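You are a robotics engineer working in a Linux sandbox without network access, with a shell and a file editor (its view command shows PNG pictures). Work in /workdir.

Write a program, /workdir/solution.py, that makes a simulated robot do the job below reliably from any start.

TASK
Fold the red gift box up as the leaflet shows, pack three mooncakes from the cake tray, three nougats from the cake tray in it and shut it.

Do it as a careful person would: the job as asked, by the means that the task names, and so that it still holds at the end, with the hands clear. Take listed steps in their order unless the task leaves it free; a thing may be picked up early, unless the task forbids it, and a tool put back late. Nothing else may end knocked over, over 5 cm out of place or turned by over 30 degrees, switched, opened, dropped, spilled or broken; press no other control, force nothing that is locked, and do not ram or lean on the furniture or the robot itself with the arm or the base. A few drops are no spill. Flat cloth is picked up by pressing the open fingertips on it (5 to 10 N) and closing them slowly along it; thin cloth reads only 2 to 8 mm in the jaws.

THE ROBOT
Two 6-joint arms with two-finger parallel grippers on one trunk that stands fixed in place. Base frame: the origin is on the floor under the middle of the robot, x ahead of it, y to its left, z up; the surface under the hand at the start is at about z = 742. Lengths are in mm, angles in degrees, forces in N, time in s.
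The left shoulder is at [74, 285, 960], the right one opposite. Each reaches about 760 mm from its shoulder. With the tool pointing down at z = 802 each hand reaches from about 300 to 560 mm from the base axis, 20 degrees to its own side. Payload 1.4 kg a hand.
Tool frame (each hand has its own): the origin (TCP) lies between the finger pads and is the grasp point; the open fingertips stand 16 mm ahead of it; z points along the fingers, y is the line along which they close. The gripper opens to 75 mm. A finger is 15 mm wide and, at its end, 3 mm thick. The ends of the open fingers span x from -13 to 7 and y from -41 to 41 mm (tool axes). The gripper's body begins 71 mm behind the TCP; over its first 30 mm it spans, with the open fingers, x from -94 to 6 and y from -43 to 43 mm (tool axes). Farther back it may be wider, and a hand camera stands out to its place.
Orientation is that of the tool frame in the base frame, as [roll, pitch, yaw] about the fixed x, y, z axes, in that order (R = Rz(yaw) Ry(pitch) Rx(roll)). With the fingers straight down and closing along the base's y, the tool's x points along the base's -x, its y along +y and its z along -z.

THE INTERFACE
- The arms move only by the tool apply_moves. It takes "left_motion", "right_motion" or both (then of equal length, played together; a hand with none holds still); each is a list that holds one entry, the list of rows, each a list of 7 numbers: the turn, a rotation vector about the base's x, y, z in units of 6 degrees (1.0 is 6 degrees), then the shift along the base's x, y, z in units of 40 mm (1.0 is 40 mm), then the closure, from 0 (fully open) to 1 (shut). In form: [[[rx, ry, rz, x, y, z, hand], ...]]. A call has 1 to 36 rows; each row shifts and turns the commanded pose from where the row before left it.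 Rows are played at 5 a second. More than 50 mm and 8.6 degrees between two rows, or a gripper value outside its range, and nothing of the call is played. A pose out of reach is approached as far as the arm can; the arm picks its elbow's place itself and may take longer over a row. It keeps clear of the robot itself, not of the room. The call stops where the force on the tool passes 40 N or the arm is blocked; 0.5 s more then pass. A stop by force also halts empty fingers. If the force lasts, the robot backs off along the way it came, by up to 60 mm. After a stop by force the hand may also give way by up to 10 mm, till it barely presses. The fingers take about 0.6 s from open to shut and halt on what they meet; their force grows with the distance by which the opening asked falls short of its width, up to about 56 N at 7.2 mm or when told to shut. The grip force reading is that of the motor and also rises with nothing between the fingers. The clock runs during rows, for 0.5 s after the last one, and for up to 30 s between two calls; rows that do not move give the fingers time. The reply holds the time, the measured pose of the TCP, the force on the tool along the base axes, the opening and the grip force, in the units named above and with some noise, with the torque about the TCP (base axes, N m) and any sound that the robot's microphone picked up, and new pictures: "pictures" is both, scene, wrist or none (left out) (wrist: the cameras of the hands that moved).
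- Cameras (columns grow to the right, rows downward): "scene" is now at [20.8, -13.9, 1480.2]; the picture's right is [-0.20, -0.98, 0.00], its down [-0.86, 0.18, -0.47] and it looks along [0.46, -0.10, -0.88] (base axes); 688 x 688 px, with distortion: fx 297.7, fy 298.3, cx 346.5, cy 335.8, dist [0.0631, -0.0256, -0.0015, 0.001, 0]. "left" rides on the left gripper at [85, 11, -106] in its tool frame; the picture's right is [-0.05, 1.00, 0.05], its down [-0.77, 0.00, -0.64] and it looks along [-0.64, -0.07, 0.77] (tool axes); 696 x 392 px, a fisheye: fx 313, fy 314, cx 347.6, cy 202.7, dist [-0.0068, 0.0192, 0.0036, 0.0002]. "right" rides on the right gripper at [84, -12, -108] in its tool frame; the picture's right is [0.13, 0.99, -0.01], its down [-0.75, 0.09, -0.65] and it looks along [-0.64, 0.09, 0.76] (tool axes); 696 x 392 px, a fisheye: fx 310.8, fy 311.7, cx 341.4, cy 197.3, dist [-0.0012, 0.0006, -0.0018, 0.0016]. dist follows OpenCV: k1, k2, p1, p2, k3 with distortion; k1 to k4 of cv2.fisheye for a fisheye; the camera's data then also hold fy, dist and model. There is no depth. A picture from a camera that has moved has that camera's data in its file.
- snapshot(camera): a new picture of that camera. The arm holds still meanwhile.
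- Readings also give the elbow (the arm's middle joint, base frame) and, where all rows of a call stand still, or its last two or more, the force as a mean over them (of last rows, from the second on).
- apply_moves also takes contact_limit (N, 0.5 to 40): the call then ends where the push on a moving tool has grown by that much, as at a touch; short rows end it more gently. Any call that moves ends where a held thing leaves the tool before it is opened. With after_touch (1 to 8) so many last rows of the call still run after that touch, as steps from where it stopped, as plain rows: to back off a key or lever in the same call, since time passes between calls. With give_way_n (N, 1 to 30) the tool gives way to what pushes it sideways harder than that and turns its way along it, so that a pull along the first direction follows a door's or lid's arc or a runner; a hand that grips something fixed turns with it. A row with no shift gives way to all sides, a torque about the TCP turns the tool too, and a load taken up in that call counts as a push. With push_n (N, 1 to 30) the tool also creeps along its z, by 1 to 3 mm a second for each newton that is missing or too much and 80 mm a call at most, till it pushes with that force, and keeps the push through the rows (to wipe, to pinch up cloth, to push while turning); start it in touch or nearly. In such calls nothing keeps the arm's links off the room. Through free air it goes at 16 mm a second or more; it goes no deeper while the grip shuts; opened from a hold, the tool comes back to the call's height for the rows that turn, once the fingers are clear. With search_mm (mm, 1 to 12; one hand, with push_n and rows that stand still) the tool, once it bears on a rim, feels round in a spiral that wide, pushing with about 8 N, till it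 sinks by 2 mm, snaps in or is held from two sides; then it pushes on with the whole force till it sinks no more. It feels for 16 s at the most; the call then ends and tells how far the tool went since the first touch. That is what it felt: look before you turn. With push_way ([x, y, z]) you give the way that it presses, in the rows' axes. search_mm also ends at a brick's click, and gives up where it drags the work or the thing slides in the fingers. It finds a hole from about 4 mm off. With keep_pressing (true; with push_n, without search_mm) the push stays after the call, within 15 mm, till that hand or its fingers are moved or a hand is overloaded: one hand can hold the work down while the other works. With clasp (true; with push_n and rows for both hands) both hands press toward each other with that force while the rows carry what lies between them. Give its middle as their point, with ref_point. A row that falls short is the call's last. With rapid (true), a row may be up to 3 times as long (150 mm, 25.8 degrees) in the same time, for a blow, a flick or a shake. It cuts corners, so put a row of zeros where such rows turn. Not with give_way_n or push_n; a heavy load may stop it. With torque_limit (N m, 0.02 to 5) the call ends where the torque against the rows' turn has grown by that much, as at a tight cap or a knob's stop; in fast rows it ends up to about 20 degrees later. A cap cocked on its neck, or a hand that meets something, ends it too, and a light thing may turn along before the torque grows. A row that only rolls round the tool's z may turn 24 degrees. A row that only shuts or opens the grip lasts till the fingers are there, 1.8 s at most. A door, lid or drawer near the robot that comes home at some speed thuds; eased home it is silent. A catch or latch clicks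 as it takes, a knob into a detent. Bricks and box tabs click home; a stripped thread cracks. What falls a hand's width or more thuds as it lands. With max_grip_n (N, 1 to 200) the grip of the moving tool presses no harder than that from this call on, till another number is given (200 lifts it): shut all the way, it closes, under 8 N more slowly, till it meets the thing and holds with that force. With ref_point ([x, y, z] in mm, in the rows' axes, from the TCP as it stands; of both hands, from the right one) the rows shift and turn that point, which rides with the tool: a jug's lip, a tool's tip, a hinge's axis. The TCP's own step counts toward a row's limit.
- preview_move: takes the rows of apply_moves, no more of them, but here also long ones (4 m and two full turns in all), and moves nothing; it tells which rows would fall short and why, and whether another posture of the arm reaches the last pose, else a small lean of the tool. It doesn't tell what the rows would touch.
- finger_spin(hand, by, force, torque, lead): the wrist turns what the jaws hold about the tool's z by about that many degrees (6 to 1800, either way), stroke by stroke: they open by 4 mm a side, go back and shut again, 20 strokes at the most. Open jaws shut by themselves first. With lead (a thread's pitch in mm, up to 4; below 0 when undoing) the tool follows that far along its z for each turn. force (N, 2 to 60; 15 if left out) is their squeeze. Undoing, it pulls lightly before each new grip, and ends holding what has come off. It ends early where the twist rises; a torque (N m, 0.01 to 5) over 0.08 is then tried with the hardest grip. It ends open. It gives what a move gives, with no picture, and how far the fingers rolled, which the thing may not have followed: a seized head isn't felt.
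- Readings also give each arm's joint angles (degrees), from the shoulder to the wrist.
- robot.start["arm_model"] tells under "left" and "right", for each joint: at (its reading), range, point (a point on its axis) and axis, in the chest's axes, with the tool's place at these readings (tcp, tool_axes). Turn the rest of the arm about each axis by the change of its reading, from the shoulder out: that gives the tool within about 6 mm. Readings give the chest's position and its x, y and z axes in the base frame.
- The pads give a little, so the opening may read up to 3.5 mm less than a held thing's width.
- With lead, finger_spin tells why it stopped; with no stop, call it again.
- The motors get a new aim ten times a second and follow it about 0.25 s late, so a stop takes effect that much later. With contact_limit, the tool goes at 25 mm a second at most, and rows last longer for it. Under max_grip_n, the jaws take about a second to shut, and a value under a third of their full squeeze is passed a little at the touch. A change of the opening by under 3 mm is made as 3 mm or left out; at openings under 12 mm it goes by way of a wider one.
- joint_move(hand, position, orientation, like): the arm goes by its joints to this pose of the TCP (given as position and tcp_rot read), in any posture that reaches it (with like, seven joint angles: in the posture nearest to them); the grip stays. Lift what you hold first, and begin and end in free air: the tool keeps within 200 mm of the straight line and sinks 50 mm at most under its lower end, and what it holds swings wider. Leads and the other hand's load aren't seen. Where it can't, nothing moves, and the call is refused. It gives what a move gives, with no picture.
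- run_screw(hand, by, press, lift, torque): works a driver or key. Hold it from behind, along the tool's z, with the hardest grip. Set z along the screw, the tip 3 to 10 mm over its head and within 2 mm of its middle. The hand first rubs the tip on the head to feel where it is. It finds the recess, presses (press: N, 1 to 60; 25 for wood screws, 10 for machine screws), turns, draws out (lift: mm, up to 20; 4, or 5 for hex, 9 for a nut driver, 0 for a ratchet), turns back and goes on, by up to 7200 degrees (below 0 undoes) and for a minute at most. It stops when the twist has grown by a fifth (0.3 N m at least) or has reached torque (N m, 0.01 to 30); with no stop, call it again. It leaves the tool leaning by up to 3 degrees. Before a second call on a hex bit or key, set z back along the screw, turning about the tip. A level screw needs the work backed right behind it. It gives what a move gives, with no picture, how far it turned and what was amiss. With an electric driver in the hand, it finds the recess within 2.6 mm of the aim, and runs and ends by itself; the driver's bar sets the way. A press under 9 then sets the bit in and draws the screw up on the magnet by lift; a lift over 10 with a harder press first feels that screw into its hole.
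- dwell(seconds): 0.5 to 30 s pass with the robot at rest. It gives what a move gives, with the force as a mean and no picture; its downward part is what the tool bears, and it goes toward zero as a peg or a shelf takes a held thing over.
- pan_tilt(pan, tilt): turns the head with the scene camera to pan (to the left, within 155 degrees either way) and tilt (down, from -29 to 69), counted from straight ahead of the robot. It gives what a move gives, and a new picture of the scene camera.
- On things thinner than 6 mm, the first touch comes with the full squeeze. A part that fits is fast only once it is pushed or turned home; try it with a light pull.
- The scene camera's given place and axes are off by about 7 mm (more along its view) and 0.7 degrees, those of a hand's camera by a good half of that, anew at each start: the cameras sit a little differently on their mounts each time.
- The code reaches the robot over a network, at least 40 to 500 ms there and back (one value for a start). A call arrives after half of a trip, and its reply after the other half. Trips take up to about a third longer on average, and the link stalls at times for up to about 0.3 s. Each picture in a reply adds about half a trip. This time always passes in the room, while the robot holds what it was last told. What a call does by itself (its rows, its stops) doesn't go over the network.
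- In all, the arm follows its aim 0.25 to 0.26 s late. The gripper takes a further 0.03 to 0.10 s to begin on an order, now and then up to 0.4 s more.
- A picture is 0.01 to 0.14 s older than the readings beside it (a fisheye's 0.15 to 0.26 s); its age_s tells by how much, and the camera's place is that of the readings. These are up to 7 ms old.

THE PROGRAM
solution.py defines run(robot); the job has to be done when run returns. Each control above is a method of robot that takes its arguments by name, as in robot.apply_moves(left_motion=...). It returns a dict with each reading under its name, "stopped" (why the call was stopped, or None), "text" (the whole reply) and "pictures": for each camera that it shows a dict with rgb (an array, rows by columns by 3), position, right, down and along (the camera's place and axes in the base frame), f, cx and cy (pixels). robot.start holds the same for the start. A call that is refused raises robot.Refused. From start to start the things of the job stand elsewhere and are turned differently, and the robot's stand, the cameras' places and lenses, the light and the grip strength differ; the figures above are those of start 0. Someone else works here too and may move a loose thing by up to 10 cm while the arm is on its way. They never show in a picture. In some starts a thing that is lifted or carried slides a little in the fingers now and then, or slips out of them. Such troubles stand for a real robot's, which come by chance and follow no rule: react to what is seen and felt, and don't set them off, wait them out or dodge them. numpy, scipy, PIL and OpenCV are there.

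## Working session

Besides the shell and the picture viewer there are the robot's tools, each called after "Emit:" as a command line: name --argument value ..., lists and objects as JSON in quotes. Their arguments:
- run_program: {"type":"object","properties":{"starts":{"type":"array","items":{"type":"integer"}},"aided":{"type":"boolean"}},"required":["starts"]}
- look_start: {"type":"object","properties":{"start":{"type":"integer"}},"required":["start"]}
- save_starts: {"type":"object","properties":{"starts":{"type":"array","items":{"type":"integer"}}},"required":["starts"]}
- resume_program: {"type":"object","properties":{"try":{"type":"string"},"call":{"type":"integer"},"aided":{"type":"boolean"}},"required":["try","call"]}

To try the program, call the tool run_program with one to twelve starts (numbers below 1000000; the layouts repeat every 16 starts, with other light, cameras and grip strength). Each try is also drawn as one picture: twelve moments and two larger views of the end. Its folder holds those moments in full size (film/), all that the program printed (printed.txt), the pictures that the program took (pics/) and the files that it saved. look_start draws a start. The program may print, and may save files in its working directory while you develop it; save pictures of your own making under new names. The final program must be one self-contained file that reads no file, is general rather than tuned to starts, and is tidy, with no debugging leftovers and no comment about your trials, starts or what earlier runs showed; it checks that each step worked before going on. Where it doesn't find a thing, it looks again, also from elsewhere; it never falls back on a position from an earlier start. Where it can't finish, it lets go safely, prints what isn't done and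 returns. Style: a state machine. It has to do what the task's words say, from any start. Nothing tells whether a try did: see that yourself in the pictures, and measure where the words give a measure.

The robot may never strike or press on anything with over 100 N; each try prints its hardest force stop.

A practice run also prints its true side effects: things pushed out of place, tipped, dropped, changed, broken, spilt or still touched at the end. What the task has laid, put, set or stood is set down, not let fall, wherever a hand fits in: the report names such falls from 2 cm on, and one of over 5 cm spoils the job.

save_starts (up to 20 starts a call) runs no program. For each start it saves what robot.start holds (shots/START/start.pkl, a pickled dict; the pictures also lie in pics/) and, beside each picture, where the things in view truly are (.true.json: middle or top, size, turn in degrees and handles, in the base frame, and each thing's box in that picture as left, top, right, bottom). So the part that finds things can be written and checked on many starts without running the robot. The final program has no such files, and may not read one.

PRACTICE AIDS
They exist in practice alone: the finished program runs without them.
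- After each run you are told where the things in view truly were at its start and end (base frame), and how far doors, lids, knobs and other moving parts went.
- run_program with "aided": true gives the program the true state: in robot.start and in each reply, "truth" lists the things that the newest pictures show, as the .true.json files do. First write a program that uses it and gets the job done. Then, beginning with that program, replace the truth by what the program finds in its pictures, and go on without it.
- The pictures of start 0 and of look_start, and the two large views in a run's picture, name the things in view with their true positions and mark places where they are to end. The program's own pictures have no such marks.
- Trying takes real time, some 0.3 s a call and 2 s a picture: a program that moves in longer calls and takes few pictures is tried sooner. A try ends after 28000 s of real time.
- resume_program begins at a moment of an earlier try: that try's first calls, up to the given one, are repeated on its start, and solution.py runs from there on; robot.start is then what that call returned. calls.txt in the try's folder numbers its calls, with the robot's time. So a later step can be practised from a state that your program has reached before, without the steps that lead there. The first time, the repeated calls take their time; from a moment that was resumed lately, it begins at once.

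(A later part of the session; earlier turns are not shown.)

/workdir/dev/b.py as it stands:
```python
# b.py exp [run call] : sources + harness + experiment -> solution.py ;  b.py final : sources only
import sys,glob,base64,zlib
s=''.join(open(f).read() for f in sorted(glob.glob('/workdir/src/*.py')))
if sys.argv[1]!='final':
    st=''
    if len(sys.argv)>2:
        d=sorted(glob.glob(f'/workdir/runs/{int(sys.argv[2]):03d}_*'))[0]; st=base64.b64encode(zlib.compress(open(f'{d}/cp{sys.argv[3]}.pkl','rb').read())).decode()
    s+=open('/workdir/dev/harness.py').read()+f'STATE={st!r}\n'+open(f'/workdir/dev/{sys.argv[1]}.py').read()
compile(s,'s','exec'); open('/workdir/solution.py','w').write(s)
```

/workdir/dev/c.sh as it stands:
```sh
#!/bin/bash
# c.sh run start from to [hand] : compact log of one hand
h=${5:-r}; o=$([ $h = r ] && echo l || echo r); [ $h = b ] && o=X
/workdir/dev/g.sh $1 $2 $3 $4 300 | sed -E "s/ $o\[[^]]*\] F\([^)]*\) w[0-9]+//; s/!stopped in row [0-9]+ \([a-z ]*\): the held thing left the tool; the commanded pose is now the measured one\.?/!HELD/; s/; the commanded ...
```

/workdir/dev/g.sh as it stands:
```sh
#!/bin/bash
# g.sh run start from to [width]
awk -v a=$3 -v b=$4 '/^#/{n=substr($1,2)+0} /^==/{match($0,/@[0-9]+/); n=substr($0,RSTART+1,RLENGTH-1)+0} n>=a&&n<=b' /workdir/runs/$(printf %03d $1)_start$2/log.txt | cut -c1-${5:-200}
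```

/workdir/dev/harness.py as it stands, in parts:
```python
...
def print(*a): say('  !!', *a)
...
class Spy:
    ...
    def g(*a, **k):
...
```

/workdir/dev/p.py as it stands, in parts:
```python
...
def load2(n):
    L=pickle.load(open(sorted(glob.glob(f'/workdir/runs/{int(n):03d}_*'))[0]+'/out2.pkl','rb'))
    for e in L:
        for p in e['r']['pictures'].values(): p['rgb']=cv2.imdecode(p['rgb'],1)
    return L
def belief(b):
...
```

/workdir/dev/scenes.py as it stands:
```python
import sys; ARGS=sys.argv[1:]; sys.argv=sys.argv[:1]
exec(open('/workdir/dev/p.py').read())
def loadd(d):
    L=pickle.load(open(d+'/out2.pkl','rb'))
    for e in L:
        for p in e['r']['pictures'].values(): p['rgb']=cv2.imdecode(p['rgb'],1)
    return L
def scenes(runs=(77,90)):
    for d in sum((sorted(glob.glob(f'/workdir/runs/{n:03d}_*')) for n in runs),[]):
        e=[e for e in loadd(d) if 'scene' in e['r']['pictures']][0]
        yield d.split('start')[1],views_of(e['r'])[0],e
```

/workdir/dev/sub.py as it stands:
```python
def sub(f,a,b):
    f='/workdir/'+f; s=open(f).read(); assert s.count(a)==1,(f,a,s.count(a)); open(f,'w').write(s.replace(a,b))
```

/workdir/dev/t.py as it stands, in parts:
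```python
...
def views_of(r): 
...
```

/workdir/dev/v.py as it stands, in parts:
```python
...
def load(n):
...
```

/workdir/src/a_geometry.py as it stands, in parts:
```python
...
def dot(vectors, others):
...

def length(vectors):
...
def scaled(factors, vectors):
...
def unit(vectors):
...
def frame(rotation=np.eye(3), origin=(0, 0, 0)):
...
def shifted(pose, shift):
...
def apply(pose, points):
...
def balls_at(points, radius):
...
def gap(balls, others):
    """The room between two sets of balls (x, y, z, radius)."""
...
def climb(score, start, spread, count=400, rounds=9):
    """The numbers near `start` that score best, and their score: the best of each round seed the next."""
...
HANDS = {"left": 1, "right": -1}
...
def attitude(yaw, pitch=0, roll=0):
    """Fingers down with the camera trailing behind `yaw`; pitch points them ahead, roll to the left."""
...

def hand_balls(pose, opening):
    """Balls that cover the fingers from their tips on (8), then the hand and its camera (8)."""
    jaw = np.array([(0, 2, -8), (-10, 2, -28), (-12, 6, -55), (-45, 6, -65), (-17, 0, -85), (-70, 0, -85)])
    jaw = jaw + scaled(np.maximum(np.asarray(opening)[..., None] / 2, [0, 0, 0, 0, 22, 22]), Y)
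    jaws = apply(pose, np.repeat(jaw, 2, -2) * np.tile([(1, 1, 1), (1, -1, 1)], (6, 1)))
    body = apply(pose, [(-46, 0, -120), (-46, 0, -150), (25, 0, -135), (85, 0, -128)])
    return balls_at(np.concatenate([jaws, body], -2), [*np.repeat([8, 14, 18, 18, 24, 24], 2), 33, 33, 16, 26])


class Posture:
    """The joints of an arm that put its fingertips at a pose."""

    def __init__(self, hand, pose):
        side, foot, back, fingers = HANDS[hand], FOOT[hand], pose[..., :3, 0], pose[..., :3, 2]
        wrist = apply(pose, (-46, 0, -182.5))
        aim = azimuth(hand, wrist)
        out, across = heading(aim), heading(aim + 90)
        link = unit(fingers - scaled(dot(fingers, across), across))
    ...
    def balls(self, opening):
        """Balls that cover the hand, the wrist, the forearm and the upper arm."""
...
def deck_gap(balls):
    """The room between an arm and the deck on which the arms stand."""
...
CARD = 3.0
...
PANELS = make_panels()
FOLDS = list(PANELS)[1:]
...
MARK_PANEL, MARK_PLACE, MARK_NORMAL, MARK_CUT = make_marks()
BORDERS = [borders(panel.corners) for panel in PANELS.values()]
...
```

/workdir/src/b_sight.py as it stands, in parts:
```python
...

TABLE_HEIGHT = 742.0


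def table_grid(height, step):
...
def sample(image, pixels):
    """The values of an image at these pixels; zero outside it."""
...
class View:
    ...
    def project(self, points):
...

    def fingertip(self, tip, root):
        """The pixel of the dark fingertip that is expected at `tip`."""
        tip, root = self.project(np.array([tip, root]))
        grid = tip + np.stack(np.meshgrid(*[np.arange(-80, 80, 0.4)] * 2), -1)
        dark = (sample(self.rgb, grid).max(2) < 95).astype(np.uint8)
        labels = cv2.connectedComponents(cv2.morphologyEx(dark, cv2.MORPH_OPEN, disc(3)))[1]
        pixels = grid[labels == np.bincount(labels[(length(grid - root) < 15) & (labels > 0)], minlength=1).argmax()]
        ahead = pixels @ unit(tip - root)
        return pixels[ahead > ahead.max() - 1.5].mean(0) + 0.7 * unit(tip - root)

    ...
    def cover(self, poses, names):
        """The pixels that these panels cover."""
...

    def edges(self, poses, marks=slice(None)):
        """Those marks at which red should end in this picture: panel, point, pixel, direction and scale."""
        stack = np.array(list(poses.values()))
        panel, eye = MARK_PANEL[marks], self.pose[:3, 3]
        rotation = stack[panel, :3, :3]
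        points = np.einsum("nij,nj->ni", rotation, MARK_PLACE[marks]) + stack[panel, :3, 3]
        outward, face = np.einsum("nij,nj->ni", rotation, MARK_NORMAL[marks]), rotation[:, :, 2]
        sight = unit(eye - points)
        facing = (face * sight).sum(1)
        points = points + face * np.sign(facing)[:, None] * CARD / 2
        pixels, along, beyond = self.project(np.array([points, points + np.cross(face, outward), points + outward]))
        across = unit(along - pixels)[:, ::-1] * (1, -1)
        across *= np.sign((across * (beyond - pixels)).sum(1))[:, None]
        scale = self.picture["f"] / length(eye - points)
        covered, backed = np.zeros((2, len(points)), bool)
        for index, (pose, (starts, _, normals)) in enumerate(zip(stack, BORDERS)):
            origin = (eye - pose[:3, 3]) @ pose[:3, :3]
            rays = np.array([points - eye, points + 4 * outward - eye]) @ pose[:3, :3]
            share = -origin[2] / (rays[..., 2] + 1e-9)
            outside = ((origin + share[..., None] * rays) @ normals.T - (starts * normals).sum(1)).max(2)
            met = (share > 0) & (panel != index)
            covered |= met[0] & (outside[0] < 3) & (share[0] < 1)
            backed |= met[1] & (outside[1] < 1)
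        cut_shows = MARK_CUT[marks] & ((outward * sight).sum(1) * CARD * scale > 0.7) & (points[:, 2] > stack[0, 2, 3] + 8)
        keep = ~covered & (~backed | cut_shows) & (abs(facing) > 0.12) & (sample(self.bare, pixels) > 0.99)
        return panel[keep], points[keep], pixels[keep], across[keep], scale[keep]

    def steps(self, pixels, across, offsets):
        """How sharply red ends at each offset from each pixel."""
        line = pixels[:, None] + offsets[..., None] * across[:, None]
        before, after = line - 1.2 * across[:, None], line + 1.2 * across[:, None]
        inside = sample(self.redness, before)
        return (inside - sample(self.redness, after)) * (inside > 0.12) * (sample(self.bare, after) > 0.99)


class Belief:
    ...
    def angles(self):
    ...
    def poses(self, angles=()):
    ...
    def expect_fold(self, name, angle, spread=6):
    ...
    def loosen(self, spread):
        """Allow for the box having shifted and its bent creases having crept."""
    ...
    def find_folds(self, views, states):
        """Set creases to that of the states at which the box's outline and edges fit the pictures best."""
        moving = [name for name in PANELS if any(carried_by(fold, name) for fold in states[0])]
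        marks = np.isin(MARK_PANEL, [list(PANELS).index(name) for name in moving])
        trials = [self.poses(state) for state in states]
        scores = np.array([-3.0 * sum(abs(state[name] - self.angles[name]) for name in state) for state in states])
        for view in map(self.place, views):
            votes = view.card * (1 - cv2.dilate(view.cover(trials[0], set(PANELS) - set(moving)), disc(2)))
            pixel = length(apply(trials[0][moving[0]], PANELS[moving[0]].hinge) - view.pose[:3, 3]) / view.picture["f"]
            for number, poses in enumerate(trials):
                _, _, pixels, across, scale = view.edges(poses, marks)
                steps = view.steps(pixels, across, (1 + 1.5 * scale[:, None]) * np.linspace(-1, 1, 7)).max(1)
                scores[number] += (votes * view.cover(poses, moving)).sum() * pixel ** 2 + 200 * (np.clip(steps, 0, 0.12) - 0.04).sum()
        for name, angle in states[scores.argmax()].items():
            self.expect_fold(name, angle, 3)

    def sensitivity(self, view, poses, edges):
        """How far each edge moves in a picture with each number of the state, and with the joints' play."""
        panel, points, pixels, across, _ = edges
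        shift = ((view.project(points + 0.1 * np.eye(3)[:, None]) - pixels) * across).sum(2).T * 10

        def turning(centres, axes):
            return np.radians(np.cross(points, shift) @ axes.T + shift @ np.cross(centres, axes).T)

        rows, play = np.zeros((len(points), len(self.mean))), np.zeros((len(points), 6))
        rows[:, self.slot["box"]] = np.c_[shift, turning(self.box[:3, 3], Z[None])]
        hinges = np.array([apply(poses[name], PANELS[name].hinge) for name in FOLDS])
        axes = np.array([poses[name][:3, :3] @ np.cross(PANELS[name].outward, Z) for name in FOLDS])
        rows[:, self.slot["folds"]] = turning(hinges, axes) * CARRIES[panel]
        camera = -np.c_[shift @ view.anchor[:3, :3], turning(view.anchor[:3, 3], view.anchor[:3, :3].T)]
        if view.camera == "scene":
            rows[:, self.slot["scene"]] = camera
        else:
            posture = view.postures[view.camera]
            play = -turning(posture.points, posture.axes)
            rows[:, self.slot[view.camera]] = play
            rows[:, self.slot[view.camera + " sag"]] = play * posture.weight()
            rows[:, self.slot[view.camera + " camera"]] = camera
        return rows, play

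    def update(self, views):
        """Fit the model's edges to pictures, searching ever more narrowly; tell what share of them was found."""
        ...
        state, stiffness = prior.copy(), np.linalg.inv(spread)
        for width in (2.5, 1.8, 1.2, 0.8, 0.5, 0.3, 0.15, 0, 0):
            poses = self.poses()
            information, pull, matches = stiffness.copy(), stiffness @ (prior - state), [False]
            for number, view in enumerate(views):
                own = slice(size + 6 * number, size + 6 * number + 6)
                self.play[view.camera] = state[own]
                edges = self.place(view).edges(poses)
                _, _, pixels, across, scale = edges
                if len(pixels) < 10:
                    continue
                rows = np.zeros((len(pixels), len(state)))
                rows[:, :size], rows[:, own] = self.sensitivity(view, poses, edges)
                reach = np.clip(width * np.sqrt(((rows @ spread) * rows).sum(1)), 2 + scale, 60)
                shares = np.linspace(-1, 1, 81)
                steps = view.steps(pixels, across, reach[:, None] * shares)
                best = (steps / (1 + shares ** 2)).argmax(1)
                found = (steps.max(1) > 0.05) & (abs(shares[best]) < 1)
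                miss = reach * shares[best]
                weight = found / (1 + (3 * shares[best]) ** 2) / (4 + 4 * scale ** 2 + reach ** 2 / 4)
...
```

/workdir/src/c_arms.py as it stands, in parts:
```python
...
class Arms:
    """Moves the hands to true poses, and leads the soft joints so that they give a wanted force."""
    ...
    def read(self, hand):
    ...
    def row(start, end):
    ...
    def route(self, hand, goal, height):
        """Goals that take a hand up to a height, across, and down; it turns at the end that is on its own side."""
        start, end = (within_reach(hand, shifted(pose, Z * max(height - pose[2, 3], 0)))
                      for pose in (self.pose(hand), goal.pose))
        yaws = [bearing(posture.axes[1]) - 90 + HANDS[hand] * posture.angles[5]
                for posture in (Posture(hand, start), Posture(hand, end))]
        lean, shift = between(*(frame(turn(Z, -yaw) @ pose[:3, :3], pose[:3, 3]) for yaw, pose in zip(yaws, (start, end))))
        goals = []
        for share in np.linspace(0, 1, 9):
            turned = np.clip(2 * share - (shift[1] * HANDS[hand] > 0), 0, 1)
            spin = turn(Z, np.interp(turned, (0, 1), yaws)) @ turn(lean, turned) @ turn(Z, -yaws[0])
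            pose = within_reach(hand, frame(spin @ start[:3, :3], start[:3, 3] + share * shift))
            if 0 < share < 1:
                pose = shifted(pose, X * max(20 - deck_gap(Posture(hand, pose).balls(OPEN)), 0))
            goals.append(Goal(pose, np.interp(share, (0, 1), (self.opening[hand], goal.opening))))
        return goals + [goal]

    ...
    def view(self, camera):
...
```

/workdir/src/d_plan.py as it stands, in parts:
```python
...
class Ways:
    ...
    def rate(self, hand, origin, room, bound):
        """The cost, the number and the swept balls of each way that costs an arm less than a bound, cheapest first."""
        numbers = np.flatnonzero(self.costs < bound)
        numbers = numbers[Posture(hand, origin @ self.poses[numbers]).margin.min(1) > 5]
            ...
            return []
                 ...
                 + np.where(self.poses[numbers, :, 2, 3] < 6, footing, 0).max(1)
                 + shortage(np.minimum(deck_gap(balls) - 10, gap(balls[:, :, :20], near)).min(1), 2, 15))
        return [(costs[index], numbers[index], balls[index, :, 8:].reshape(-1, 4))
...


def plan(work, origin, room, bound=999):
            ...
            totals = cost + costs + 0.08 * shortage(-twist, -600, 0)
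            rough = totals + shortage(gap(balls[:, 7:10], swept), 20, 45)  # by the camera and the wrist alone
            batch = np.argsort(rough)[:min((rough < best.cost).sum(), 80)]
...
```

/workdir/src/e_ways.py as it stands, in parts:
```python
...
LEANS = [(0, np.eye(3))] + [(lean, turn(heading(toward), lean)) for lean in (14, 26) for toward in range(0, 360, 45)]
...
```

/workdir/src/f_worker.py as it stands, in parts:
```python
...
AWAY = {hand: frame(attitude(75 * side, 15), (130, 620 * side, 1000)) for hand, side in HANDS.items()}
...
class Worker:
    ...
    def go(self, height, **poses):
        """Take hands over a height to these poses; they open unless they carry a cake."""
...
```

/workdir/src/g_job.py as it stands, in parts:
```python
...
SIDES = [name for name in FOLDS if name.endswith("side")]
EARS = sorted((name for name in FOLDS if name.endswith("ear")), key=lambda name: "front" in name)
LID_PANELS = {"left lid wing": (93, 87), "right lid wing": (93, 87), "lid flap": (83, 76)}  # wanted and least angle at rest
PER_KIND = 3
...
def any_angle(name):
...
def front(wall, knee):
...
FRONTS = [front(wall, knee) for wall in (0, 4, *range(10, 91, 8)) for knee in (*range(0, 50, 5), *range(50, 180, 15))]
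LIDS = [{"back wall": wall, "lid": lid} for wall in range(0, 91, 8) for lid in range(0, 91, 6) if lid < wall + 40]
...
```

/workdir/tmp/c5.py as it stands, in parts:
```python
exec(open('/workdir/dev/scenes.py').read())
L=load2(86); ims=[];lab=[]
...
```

View /workdir/tmp/a.png

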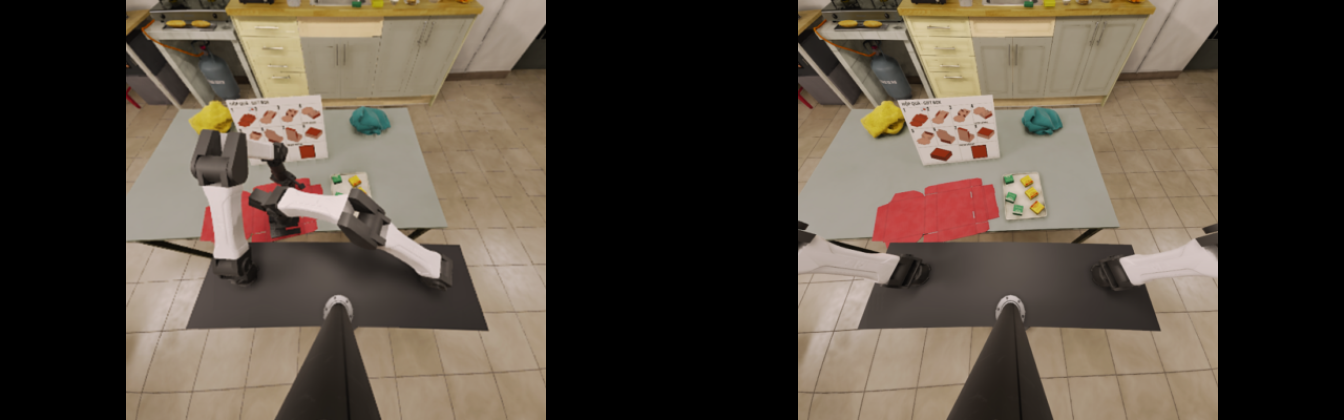

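```bash
cd /workdir && cat > dev/e1.py <<'E'
def main(j):
    j.go(950, left=AWAY['left'], right=frame(attitude(40), (380, -50, 860)))
    rnd = np.random.default_rng(1); out = []; h = 'right'
    while len(out) < 700:
        T = frame(LEANS[rnd.integers(len(LEANS))][1] @ attitude(rnd.uniform(0, 360)), (rnd.uniform(200, 300), rnd.uniform(-100, 220), rnd.uniform(740, 830)))
        P = Posture(h, T); w = rnd.choice([0, 72])
        if P.margin < 8 or not 0 < deck_gap(P.balls(w)) < 60: continue
        rows = [Arms.row((j.arms.command[h], w), (shifted(T, 60 * X), w)), Arms.row((shifted(T, 60 * X), w), (T, w))]
        out.append((T, w, j.robot.preview_move(right_motion=[rows])['text']))
    pickle.dump(out, open('deck.pkl', 'wb'))
E
python dev/b.py e1
```

```text
(no output)
```

Emit:
run_program --starts '[9]'

```text
start 9: the program ran to its end; ended at 48 s after 701 calls; force stops 0; side effects: none; picture: runs/092_start9/film.png
truly, at the start (base frame, mm): red gift box middle [445.0, 306.0, 733.0], turned 6.0 degrees; mooncake middle [436.0, -98.0, 746.0], turned 127.0 degrees; red gift box inside top [445.0, 308.0, 735.0], turned 6.0 degrees; mooncake middle [357.0, -121.0, 746.0], turned -44.0 degrees; mooncake middle [509.0, -75.0, 746.0], turned 124.0 degrees; nougat middle [409.0, 7.0, 747.0], turned 69.0 degrees; nougat middle [342.0, -28.0, 747.0], turned 80.0 degrees; nougat middle [520.0, 20.0, 747.0], turned -72.0 degrees; red gift box left front ear middle [329.0, 182.0, 733.0], turned to -0.0 degrees (shut 90.0, open 0.0); red gift box left side middle [318.0, 294.0, 733.0], turned to 0.0 degrees (shut 90.0, open 0.0); red gift box front wall middle [456.0, 194.0, 733.0], turned to -0.0 degrees (shut 90.0, open 0.0); red gift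 box wall top middle [459.0, 164.0, 733.0], turned to -0.0 degrees (shut 90.0, open 0.0); red gift box inner wall middle [462.0, 135.0, 733.0], turned to 0.0 degrees (shut 90.0, open 0.0); red gift box left back ear middle [307.0, 406.0, 733.0], turned to 0.0 degrees (shut 90.0, open 0.0); cake tray middle [432.0, -55.0, 738.0], turned 96.0 degrees; red gift box back wall middle [434.0, 419.0, 733.0], turned to -0.0 degrees (shut 90.0, open 0.0)
truly, at the end (base frame, mm): red gift box middle [445.0, 306.0, 733.0], turned 6.0 degrees; mooncake middle [436.0, -98.0, 746.0], turned 127.0 degrees; red gift box inside top [445.0, 308.0, 735.0], turned 6.0 degrees; mooncake middle [357.0, -121.0, 746.0], turned -44.0 degrees; mooncake middle [509.0, -75.0, 746.0], turned 124.0 degrees; nougat middle [409.0, 7.0, 747.0], turned 69.0 degrees; nougat middle [342.0, -28.0, 747.0], turned 80.0 degrees; nougat middle [520.0, 20.0, 747.0], turned -72.0 degrees; cake tray middle [432.0, -55.0, 738.0], turned 96.0 degrees; red gift box inner wall middle [462.0, 135.0, 733.0], turned to 0.0 degrees (shut 90.0, open 0.0); red gift box wall top middle [459.0, 164.0, 733.0], turned to -0.0 degrees (shut 90.0, open 0.0); red gift box left front ear middle [329.0, 182.0, 733.0], turned to -0.0 degrees (shut 90.0, open 0.0); red gift box front wall middle [456.0, 194.0, 733.0], turned to -0.0 degrees (shut 90.0, open 0.0); red gift box left lid wing middle [306.0, 518.0, 733.0], turned to 0.0 degrees (shut 90.0, open 0.0); red gift box right front ear middle [584.0, 207.0, 733.0], turned to -0.0 degrees (shut 90.0, open 0.0); red gift box left side middle [318.0, 294.0, 733.0], turned to 0.0 degrees (shut 90.0, open 0.0)
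truly, parts that move: red gift box left front ear turns from 90 (shut) to 0 (open) degrees: -0 at the start, -0 to -0 on the way, -0 at the end; red gift box left side turns from 90 (shut) to 0 (open) degrees: 0 at the start, 0 to 0 on the way, 0 at the end; red gift box front wall turns from 90 (shut) to 0 (open) degrees: -0 at the start, -0 to -0 on the way, -0 at the end; red gift box wall top turns from 90 (shut) to 0 (open) degrees: -0 at the start, -0 to -0 on the way, -0 at the end; red gift box inner wall turns from 90 (shut) to 0 (open) degrees: 0 at the start, 0 to 0 on the way, 0 at the end; red gift box left back ear turns from 90 (shut) to 0 (open) degrees: 0 at the start, 0 to 0 on the way, 0 at the end; red gift box back wall turns from 90 (shut) to 0 (open) degrees: -0 at the start, -0 to -0 on the way, -0 at the end; red gift box left lid wing turns from 90 (shut) to 0 (open) degrees: 0 at the start, 0 to 0 on the way, 0 at the end
```

```bash
cd /workdir && cat > tmp/q.py <<'E'
exec(open('/workdir/dev/t.py').read())
D=pickle.load(open('/workdir/runs/092_start9/deck.pkl','rb'))
y=np.array(["robot's body" in t for _,_,t in D]); T=np.array([d[0] for d in D]); w=np.array([d[1] for d in D]); print(y.mean())
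B=Posture('right',T).balls(w); G=deck_gap(B[:,:,None]); g=G.min(1); a=G.argmin(1)
for i in sorted(set(a)):
  for W in (0,72):
    m=(a==i)&(w==W); print(i,W,m.sum(),'max bad',g[m&y].max(initial=0).round(),'min ok',g[m&~y].min(initial=99).round())
# fit: rail-end balls
def err(p):
    P=np.stack([np.c_[p[:,0],s*p[:,1],p[:,2]] for s in(1,-1)]+[np.c_[p[:,4],s*p[:,5],p[:,6]] for s in(1,-1)],1)
    e=[]
    for q,r in zip(P,p):
        gg=np.minimum(deck_gap(balls_at(apply(T,q),[r[3],r[3],r[7],r[7]])),g-r[8]); e.append(-np.maximum(np.where(y,gg,-gg)+1,0).sum())
    return np.array(e)
print(climb(err,np.array([-70,30,-100,30,-15,30,-100,30,10.]),[30,30,30,25,30,30,30,25,10],300,12))
E
python tmp/q.py
```

```text
0.1457142857142857
0 0 0 max bad 0.0 min ok 99.0
0 72 19 max bad 0.0 min ok 15.0
1 0 2 max bad 0.0 min ok 48.0
1 72 8 max bad 0.0 min ok 39.0
4 0 0 max bad 0.0 min ok 99.0
4 72 16 max bad 12.0 min ok 10.0
5 0 0 max bad 0.0 min ok 99.0
5 72 3 max bad 6.0 min ok 18.0
6 0 1 max bad 0.0 min ok 1.0
6 72 2 max bad 0.0 min ok 9.0
8 0 17 max bad 27.0 min ok 15.0
8 72 11 max bad 10.0 min ok 20.0
9 0 1 max bad 0.0 min ok 55.0
9 72 1 max bad 0.0 min ok 15.0
10 0 105 max bad 30.0 min ok 1.0
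10 72 107 max bad 23.0 min ok 0.0
11 0 1 max bad 3.0 min ok 99.0
11 72 1 max bad 10.0 min ok 99.0
13 0 3 max bad 4.0 min ok 15.0
13 72 1 max bad 7.0 min ok 99.0
15 0 166 max bad 23.0 min ok 0.0
15 72 165 max bad 7.0 min ok 0.0
17 0 6 max bad 23.0 min ok 6.0
17 72 3 max bad 2.0 min ok 12.0
30 0 34 max bad 0.0 min ok 24.0
30 72 27 max bad 0.0 min ok 29.0
(array([ -96.4,   59.8, -106.6,    8.7,   -6. ,   45.7,  -98.3,   25.6,    0. ]), np.float64(-133.20819374928624))
```

```bash
cd /workdir && ls runs/026_*/ | head; python - <<'E'
import pickle,glob
for f in glob.glob('/workdir/runs/026_*/*.pkl'):
    try: D=pickle.load(open(f,'rb')); print(f,type(D),len(D),str(D[0])[:300])
    except Exception as e: print(f,e)
E
```

```text
calls.txt
col.pkl
cp728.pkl
film
film.png
log.txt
out2.pkl
pics
printed.txt
solution.py
/workdir/runs/026_start0/cp728.pkl <class 'tuple'> 5 728
/workdir/runs/026_start0/col.pkl <class 'list'> 700 ('right', {'left': array([[ 1.33033525e-04,  9.79566995e-01,  2.01118085e-01,
         3.37917668e+02],
       [ 9.98638974e-01, -1.06195249e-02,  5.10629548e-02,
         1.57122763e+02],
       [ 5.21553638e-02,  2.00837565e-01, -9.78235192e-01,
         8.23333004e+02],
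       [ 0.00000000e+00,  
/workdir/runs/026_start0/out2.pkl <class 'list'> 1 {'n': 28, 'name': 'apply_moves', 'args': {'left_motion': [[[-0.012027559074141323, 0.014741384306625199, 0.018603579237303266, 0.028633132511029658, -0.010569325790631013, -0.03598470129313682, 1.0], [0.0, 0.0, 0.0, 0.0, 0.0, 0.0, 1.0], [0.0, 0.0, 0.0, 0.0, 0.0, 0.0, 1.0], [0.0, 0.0, 0.0, 0.0, 0.0, 
```

```bash
cd /workdir && head -5 dev/colfit.py | cut -c1-250; cat > tmp/q.py <<'E'
exec(open('/workdir/dev/t.py').read())
D=pickle.load(open('/workdir/runs/092_start9/deck.pkl','rb')); C=pickle.load(open('/workdir/runs/026_start0/col.pkl','rb')); print([str(x)[:80] for x in C[0][2:]])
y=np.array(["robot's body" in t for _,_,t in D]); T=np.array([d[0] for d in D]); w=np.array([d[1] for d in D])
yc=np.array(['other' in c[-1] for c in C]); print(yc.mean())
src=open('/workdir/src/a_geometry.py').read(); src=src[src.index('def hand_balls'):src.index('class Posture')]
for rail,wide in (("(-17, 0, -85), (-70, 0, -85)","22, 22"),("(-12, 0, -95), (-76, 0, -95)","40, 40"),("(-10, 0, -98), (-80, 0, -100)","46, 46"),("(-12, 0, -92), (-76, 0, -92)","34, 34")):
    exec(src.replace("(-17, 0, -85), (-70, 0, -85)",rail).replace("22, 22]",wide+"]"))
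    g=deck_gap(Posture('right',T).balls(w))
    gc=np.array([gap(*[Posture(h,c[1][h]).balls(0) for h in HANDS]) for c in C])
    print(wide,'deck bad',np.sort(g[y])[-5:],'ok',np.percentile(g[~y],[0,3,10]),'arms bad',np.sort(gc[yc])[-5:],'ok',np.percentile(gc[~yc],[0,3,10,30]))
E
python tmp/q.py
```

```text
exec(open('/workdir/dev/t.py').read())
import re,collections
L=pickle.load(open('/workdir/runs/026_start0/col.pkl','rb'))
D=[];free=[];cnt=collections.Counter()
for h,S,T,t in L:
["{'left': array([[  0. ,   1. ,   0.2, 337.9],\n       [  1. ,  -0. ,   0.1, 157.1", 'right hand would fall short: row 2 (row 2: the arm would meet the other arm; sho']
0.8585714285714285
22, 22 deck bad [27.3 28.1 29.2 29.4 29.6] ok [0.3 1.8 6.9] arms bad [119.  119.4 119.7 121.  129.3] ok [27.  60.6 69.2 84.6]
40, 40 deck bad [12.1 13.3 15.4 16.8 17.6] ok [-6.3  1.2  6. ] arms bad [107.6 108.1 108.6 109.8 112.4] ok [27.  55.2 60.3 73.9]
46, 46 deck bad [ 8.5  9.2  9.8 11.6 12.7] ok [-8.8  0.8  4. ] arms bad [101.3 103.7 104.3 104.7 108.6] ok [27.  46.8 54.9 69.7]
34, 34 deck bad [16.7 17.5 17.8 19.4 20.2] ok [-1.6  1.3  6.4] arms bad [108.6 110.2 112.3 114.8 116.1] ok [27.  58.3 61.9 78.7]
```

```bash
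cd /workdir && sed -i "s/yc=np.array(\['other' in c\[-1\] for c in C\])/C=[c for c in C if 'row 1' not in c[-1] and ('other arm' in c[-1] or 'short' not in c[-1])]; yc=np.array(['other arm' in c[-1] for c in C])/; s/Posture(h,c\[1\]\[h\])/Posture(h,c[2 if h==c[0] else 1][h])/" tmp/q.py && python tmp/q.py | tail -5 | sed 's/deck bad.*arms/arms/'; sed -n 6,12p dev/colfit.py | cut -c1-260
```

```text
0.8581661891117478
22, 22 arms bad [-20.7 -20.2 -18.3 -17.5  -0.1] ok [-42.6 -41.2 -38.9 -32.6]
40, 40 arms bad [-20.2 -18.3 -17.5 -17.2 -14.3] ok [-44.6 -42.5 -39.2 -33.2]
46, 46 arms bad [-20.2 -20.1 -19.6 -17.5 -15.7] ok [-42.6 -41.1 -37.9 -32.7]
34, 34 arms bad [-20.6 -20.2 -18.3 -17.5  -9.3] ok [-43.1 -42.2 -38.3 -34.3]
    m=re.match(h+r' hand would fall short: row 2 \(row 2: the arm would meet the other arm; short by ([\d.]+) mm and ([\d.]+)',t)
    if m and t.count('fall short')==1 and float(m[2])<1.5:
        d=unit(S[h][:3,3]-T[h][:3,3]); B=dict(T); B[h]=shifted(T[h],d*float(m[1])); D.append((B,h,float(m[1]))); cnt[h,'stop']+=1
    elif t.startswith('every'): free.append((T,h,0)); cnt[h,'free']+=1
    else: cnt['other']+=1
if __name__=='__main__':
  print(cnt)
```

```bash
cd /workdir && head -9 dev/colfit.py > tmp/q.py && cat >> tmp/q.py <<'E'
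src=open('/workdir/src/a_geometry.py').read(); src=src[src.index('def hand_balls'):src.index('class Posture')]
for rail,wide in (("(-17, 0, -85), (-70, 0, -85)","22, 22"),("(-12, 0, -95), (-76, 0, -95)","40, 40"),("(-10, 0, -98), (-80, 0, -100)","46, 46")):
    exec(src.replace("(-17, 0, -85), (-70, 0, -85)",rail).replace("22, 22]",wide+"]"))
    f=lambda D:np.array([gap(*[Posture(h,c[0][h]).balls(0) for h in HANDS]) for c in D])
    print(wide,'stop',np.percentile(f(D),[10,50,90,97,100]),'free',np.percentile(f(free),[0,3,10,30]))
E
python tmp/q.py; dev/c.sh 91 8 156 196 b | grep -E "sv|ways|fe=|be=|ls=|rs=|==" | cut -c1-170 | head -24; dev/c.sh 91 8 88 155 b | grep -E "sv|slide"
```

```text
22, 22 stop [-18.8  -6.    2.8   8.1  19.2] free [-42.6 -41.2 -38.9 -32.6]
40, 40 stop [-25.6  -9.7   1.4   5.3  19.2] free [-44.6 -42.5 -39.2 -33.2]
46, 46 stop [-29.3 -11.4   0.3   4.3  19.2] free [-42.6 -41.1 -37.9 -32.7]
   ways l26 r(-76,-31)26
#169 l[-154 54 40] F(-1 1 5) w0 r[-74 -33 0] F(-2 -1 24) w0 ls=75
#170 l[-118 53 37] F(2 1 2) w0 r[-75 -33 0] F(-1 1 23) w0 ls=114
#171 l[-139 54 72] F(-0 1 -1) w0 r[-74 -33 0] F(-2 -0 25) w0 ls=80
   sv 0.84 (327,95,1)e(-11,3,2,2) ls=111(80) lbe=78(-1)
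== tuck ears @176 t=490 cpu=118
   ways l14 r(76,-62)26
#185 l[76 137 29] F(1 6 4) w0 r[66 -66 -7] F(0 -2 25) w0 rbe=30 rs=82
#186 l[62 88 30] F(-3 2 2) w0 r[67 -67 -6] F(2 -1 23) w0 rbe=91 rs=72
#187 l[77 55 31] F(-3 2 1) w0 r[67 -67 -7] F(-0 0 23) w0 rbe=146 rs=70
#189 l[139 59 34] F(0 -1 2) w0 r[67 -68 -7] F(0 -1 22) w0 rbe=86
#190 l[107 59 33] F(7 -0 -0) w0 r[68 -68 -7] F(-1 -1 23) w0 rs=92
#191 l[126 58 66] F(-0 -0 -1) w0 r[68 -68 -6] F(0 1 22) w0 rs=81
   sv 0.79 (326,96,0)e(-12,4,2,1) ls=111(80) lbe=78(-1) rbe=85
== tuck ears @196 t=538 cpu=120
   slide (360,90,3)
   sv 1.00 (358,93,2)e(-8,4,3,1)
   sv 0.83 (359,93,2)e(-8,3,4,1) ls=103(80)
   sv 0.83 (327,95,1)e(-11,3,3,2) ls=111(80) rs=48(52)
   sv 0.71 (327,95,1)e(-10,3,3,2) ls=111(80) rs=80
```

```bash
cd /workdir && python - <<'E'
exec(open('dev/sub.py').read())
sub('src/a_geometry.py',"(-17, 0, -85), (-70, 0, -85)","(-12, 0, -95), (-76, 0, -95)")
sub('src/a_geometry.py',"22, 22]","40, 40]")
sub('src/d_plan.py',"deck_gap(balls) - 10","deck_gap(balls) - 16")
sub('src/c_arms.py',"max(20 - deck_gap","max(26 - deck_gap")
s=open('src/d_plan.py').read().replace("swept), 20, 45)","swept), 17, 42)"); open('src/d_plan.py','w').write(s)
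sub('dev/p.py',"sorted(glob.glob(f'/workdir/runs/{int(n):03d}_*'))[0]","sorted(glob.glob('/workdir/runs/%03d_start%s'%(int(str(n).split('.')[0]),(str(n)+'.*').split('.')[1])))[0]")
E
python dev/p.py 91.8 119-121 -s 0.7; cp tmp/a.png tmp/b.png; python dev/p.py 91.3 422-424 -s 0.7; python - <<'E'
import cv2,numpy as np
cv2.imwrite('/workdir/tmp/a.png',np.vstack([cv2.imread('/workdir/tmp/b.png'),cv2.imread('/workdir/tmp/a.png')]))
E
```

```text
(no output)
```

View /workdir/tmp/a.png

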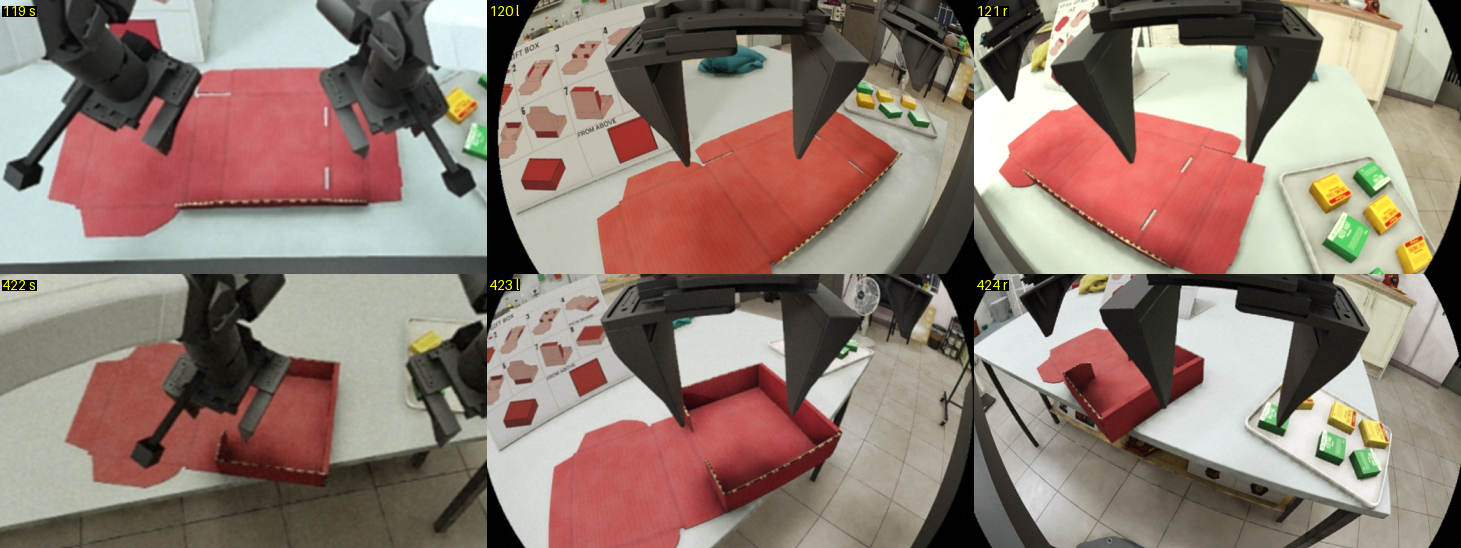

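```bash
cd /workdir && cat > dev/ff.py <<'E'
# offline test of find_folds on logged surveys: ff.py run step
exec(open('/workdir/dev/scenes.py').read())
import multiprocessing as mp
def surveys(d):
    L=loadd(d)
    for i in range(len(L)-2):
        if [list(e['r']['pictures']) for e in L[i:i+3]]==[['scene'],['left'],['right']] and 'fits' in L[i+2]:
            fresh={t['name'].replace('red gift box ',''):t['now'] for e in L[i:i+3] for t in e['r'].get('truth') or [] if 'now' in t}
            yield L[i]['n'],[views_of(e['r'])[0] for e in L[i:i+3]],L[i+2],fresh
def job(d):
    out=[]
    for n,views,e,fresh in list(surveys(d))[::int(ARGS[1])]:
        T={k:e['T'][k]['now'] if k in e['T'] else 0 for k in FOLDS}
        B=belief(e['fits'][-1][1])
        for k in FOLDS: B.expect_fold(k,T[k] if k in fresh or abs(T[k]-B.angles[k])>25 else B.angles[k],3)
        B.loosen(5); B.update(views); m0=B.mean.copy()
        tests=[(k,any_angle(k),{k:83 if T[k]<40 else 0}) for k in SIDES+list(LID_PANELS) if k in fresh and not (k in SIDES and T[k[:-4]+'back ear']>20)]+[(k,any_angle(k),{k:86 if T[k]<40 else 0}) for k in EARS if k in fresh and T[PANELS[k].parent]>60 and T['front wall']<80]
        if 'front wall' in fresh and T['left front ear']>60: tests.append(('front wall',FRONTS,front(54,30) if T['front wall']<30 or T['inner wall']>50 else front(0,0)))
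        if 'lid' in fresh and T['lid flap']>60: tests.append(('back wall',LIDS,{'back wall':88,'lid':88} if T['back wall']<70 else {'back wall':27,'lid':0}))
        for k,states,prior in tests:
            B.mean=m0.copy()
            for a,v in prior.items(): B.expect_fold(a,v)
            B.find_folds(views,states); A=B.angles
            f=lambda A:np.array([A[k],A['wall top']+A['inner wall'] if k=='front wall' else A['lid'] if k=='back wall' else 0])
            out.append((d.split('start')[1],n,k,f(T),f(A)))
    return out
if __name__=='__main__':
    cv2.setNumThreads(0)
    R=sum(mp.Pool(2).map(job,sorted(glob.glob('/workdir/runs/%03d_*'%int(ARGS[0])))),[])
    for k in FOLDS:
        r=[x for x in R if x[2]==k]; bad=[x for x in r if abs(x[3]-x[4])[0]>9 or abs(x[3]-x[4])[1]>20]
        if r: print(k,len(r),'bad',len(bad),*['%s@%d:%.0f,%.0f>%.0f,%.0f'%(*x[:2],*x[3],*x[4]) for x in bad[:7]])
E
time python dev/ff.py 91 2
```

```text
front wall 31 bad 4 12@319:54,106>58,65 3@467:90,179>90,80 3@557:90,179>90,80 7@569:17,54>26,45
lid flap 22 bad 0
left side 33 bad 3 8@341:80,0>129,0 8@447:80,0>114,0 8@554:80,0>111,0
left front ear 74 bad 20 1@105:-0,0>48,0 12@319:87,0>99,0 12@425:87,0>42,0 15@53:-1,0>63,0 2@253:-1,0>114,0 5@362:83,0>39,0 6@121:-1,0>72,0
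left back ear 73 bad 11 1@234:82,0>0,0 12@257:82,0>93,0 15@200:84,0>0,0 15@419:84,0>72,0 15@529:84,0>0,0 6@121:-1,0>33,0 8@119:-1,0>78,0
left lid wing 76 bad 0
right front ear 24 bad 4 12@319:87,0>51,0 12@425:87,0>39,0 12@514:78,0>57,0 15@419:79,0>15,0
right back ear 33 bad 0
right lid wing 14 bad 0
real	1m52.868s
user	3m21.206s
sys	0m4.542s
```

```bash
cd /workdir && python dev/p.py 91.12 319-321 -s 0.7; cp tmp/a.png tmp/b.png; python dev/p.py 91.15 200-202 -s 0.7; python - <<'E'
import cv2,numpy as np
cv2.imwrite('/workdir/tmp/a.png',np.vstack([cv2.imread('/workdir/tmp/b.png'),cv2.imread('/workdir/tmp/a.png')]))
E
```

```text
(no output)
```

View /workdir/tmp/a.png

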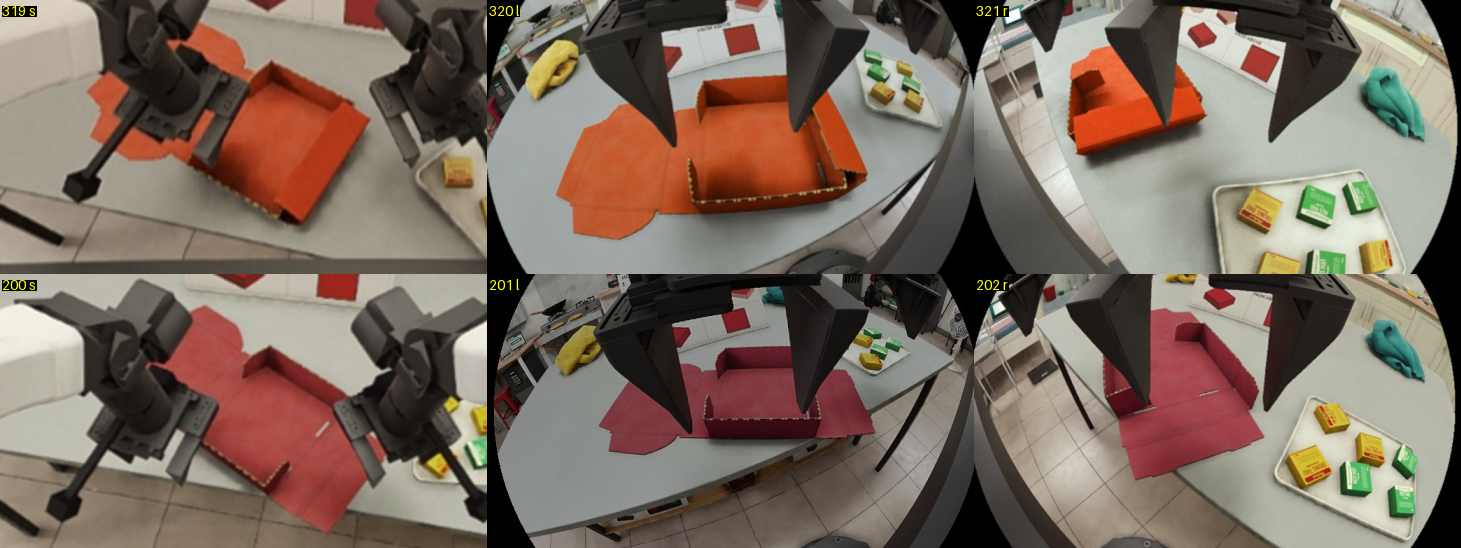

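```bash
cd /workdir && python - <<'E'
exec(open('dev/sub.py').read())
s=open('src/b_sight.py').read()
a=s.index("    def edges(self, poses, marks=slice(None)):"); b=s.index("    def steps(self")
s=s[:a]+'''    def marks(self, poses, chosen=slice(None)):
        """Those marks that no panel hides: panel, point, normals of border and face, and whether card shows beyond."""
        stack = np.array(list(poses.values()))
        panel, eye = MARK_PANEL[chosen], self.pose[:3, 3]
        rotation = stack[panel, :3, :3]
        points = np.einsum("nij,nj->ni", rotation, MARK_PLACE[chosen]) + stack[panel, :3, 3]
        outward = np.einsum("nij,nj->ni", rotation, MARK_NORMAL[chosen])
        covered, backed = np.zeros((2, len(points)), bool)
        for index, (pose, (starts, _, normals)) in enumerate(zip(stack, BORDERS)):
            origin = (eye - pose[:3, 3]) @ pose[:3, :3]
            rays = np.array([points - eye, points + 4 * outward - eye]) @ pose[:3, :3]
            share = -origin[2] / (rays[..., 2] + 1e-9)
            outside = ((origin + share[..., None] * rays) @ normals.T - (starts * normals).sum(1)).max(2)
            met = (share > 0) & (panel != index)
            covered |= met[0] & (outside[0] < 3) & (share[0] < 1)
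            backed |= met[1] & (outside[1] < 1)
        cut = MARK_CUT[chosen] & (points[:, 2] > stack[0, 2, 3] + 8)
        cut &= dot(outward, unit(eye - points)) * CARD * self.scale(points) > 0.7
        return Marks(*(column[~covered] for column in (panel, points, outward, rotation[:, :, 2], backed, cut)))

    def edges(self, poses):
        """Those marks at which red should end in this picture: panel, point, pixel and direction."""
        panel, points, outward, face, backed, cut = self.marks(poses)
        facing = dot(face, unit(self.pose[:3, 3] - points))
        points = points + scaled(np.sign(facing) * CARD / 2, face)
        pixels, along, beyond = self.project(np.array([points, points + np.cross(face, outward), points + outward]))
        across = unit(along - pixels)[:, ::-1] * (1, -1)
        across = scaled(np.sign(dot(across, beyond - pixels)), across)
        keep = (~backed | cut) & (abs(facing) > 0.12) & (sample(self.bare, pixels) > 0.99)
        return panel[keep], points[keep], pixels[keep], across[keep]

    def stripes(self, poses, chosen):
        """How strongly the corrugation shows at those marks where a cut edge faces the camera."""
        _, points, outward, face, _, cut = self.marks(poses, chosen)
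        aside = unit(np.cross(np.cross(face, outward), self.pose[:3, 3] - points))
        along, across = np.meshgrid(np.linspace(-7, 7, 8), (-2.5, 0, 2.5), indexing="ij")
        pixels = self.project((points + scaled(along[..., None], np.cross(face, outward)) + scaled(across[..., None], aside))[:, :, cut])
        changes = np.diff(sample(self.redness, pixels), axis=0)
        ripple = (abs(changes).sum(0) - abs(changes.sum(0))).max(0)
        return ripple[sample(self.bare, pixels).min((0, 1)) > 0.99]

'''+s[b:]
s=s.replace('''    def fingertip(self''','''    def scale(self, points):
        return self.picture["f"] / length(points - self.pose[:3, 3])

    def fingertip(self''')
s=s.replace("TABLE_HEIGHT = 742.0\n",'TABLE_HEIGHT = 742.0\nMarks = namedtuple("Marks", "panel points outward face backed cut")\n')
s=s.replace('"""Those marks that no panel hides: panel, point, normals of border and face, and whether card shows beyond."""','"""Those marks that no panel hides; they are backed if card shows beyond them, and cut if a raised cut edge shows."""')
open('src/b_sight.py','w').write(s)
f='src/b_sight.py'
sub(f,'''            pixel = length(apply(trials[0][moving[0]], PANELS[moving[0]].hinge) - view.pose[:3, 3]) / view.picture["f"]
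''','''            votes /= view.scale(apply(trials[0][moving[0]], PANELS[moving[0]].hinge)) ** 2
''')
sub(f,'''                _, _, pixels, across, scale = view.edges(poses, marks)
                steps = view.steps(pixels, across, (1 + 1.5 * scale[:, None]) * np.linspace(-1, 1, 7)).max(1)
                scores[number] += (votes * view.cover(poses, moving)).sum() * pixel ** 2 + 200 * (np.clip(steps, 0, 0.12) - 0.04).sum()
''','''                stripes = np.clip(view.stripes(poses, marks) / RIPPLE - 1, -0.5, 1)
                scores[number] += (votes * view.cover(poses, moving)).sum() + WEIGHT * stripes.sum()
''')
sub(f,"TABLE_HEIGHT = 742.0\n","TABLE_HEIGHT = 742.0\nRIPPLE, WEIGHT = 0.08, 40\n")
sub(f,"panel, points, pixels, across, _ = edges","panel, points, pixels, across = edges")
sub(f,"""                _, _, pixels, across, scale = edges
                if len(pixels) < 10:
                    continue
""","""                _, points, pixels, across = edges
                if len(points) < 10:
                    continue
                scale = view.scale(points)
""")
E
cat > tmp/q.py <<'E'
import sys; sys.argv=['x','91','3']; __name__='x'
exec(open('/workdir/dev/ff.py').read())
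for k in (1,5,12,15,3):
  for n,views,e,fresh in list(surveys(f'/workdir/runs/091_start{k}'))[8:9]:
    B=belief(e['fits'][-1][1]); ch=np.isin(MARK_PANEL,[i for i,n in enumerate(PANELS) if 'side' in n or 'ear' in n]); o=''
    for v in map(B.place,views):
        a=v.stripes(B.poses(),ch); b=v.stripes(B.poses({'left side':110,'right side':110}),ch)
        o+=' %s %s/%s'%(v.camera[0],*[(np.percentile(x,[20,50,80])*100).astype(int) if len(x) else '' for x in(a,b)])
    print(k,o)
E
python tmp/q.py; python dev/ff.py 91 2
```

```text
1  s [ 2  6 11]/[0 1 3] l [ 3  7 11]/[0 2 3] r [ 5 13 18]/[0 1 2]
5  s [1 3 6]/[0 1 3] l [ 3  6 13]/[1 2 3] r [ 3 11 17]/[1 1 2]
12  s [2 4 6]/[0 0 1] l [ 2  9 20]/[0 1 3] r [ 3  6 12]/[1 2 3]
15  s [2 3 5]/[0 1 2] l [ 9 20 31]/[1 2 4] r [2 4 7]/[0 1 2]
3  s [ 2  5 11]/[0 1 3] l [ 3  6 19]/[2 3 5] r [ 8 15 23]/[1 2 5]
front wall 31 bad 3 3@467:90,179>90,110 3@557:90,179>90,110 7@569:17,54>26,45
lid flap 22 bad 0
left side 33 bad 0
left front ear 74 bad 14 0@164:-1,0>78,0 1@146:-0,0>93,0 12@319:87,0>66,0 12@425:87,0>30,0 2@329:-1,0>75,0 3@206:83,0>63,0 5@362:83,0>63,0
left back ear 73 bad 10 12@137:82,0>66,0 15@200:84,0>0,0 15@419:84,0>66,0 6@121:-1,0>102,0 6@147:-1,0>33,0 8@119:-1,0>87,0 8@233:-1,0>72,0
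left lid wing 76 bad 0
right front ear 24 bad 3 12@212:87,0>99,0 12@319:87,0>66,0 12@425:87,0>33,0
right back ear 33 bad 2 12@212:83,0>0,0 6@220:84,0>66,0
right lid wing 14 bad 0
```

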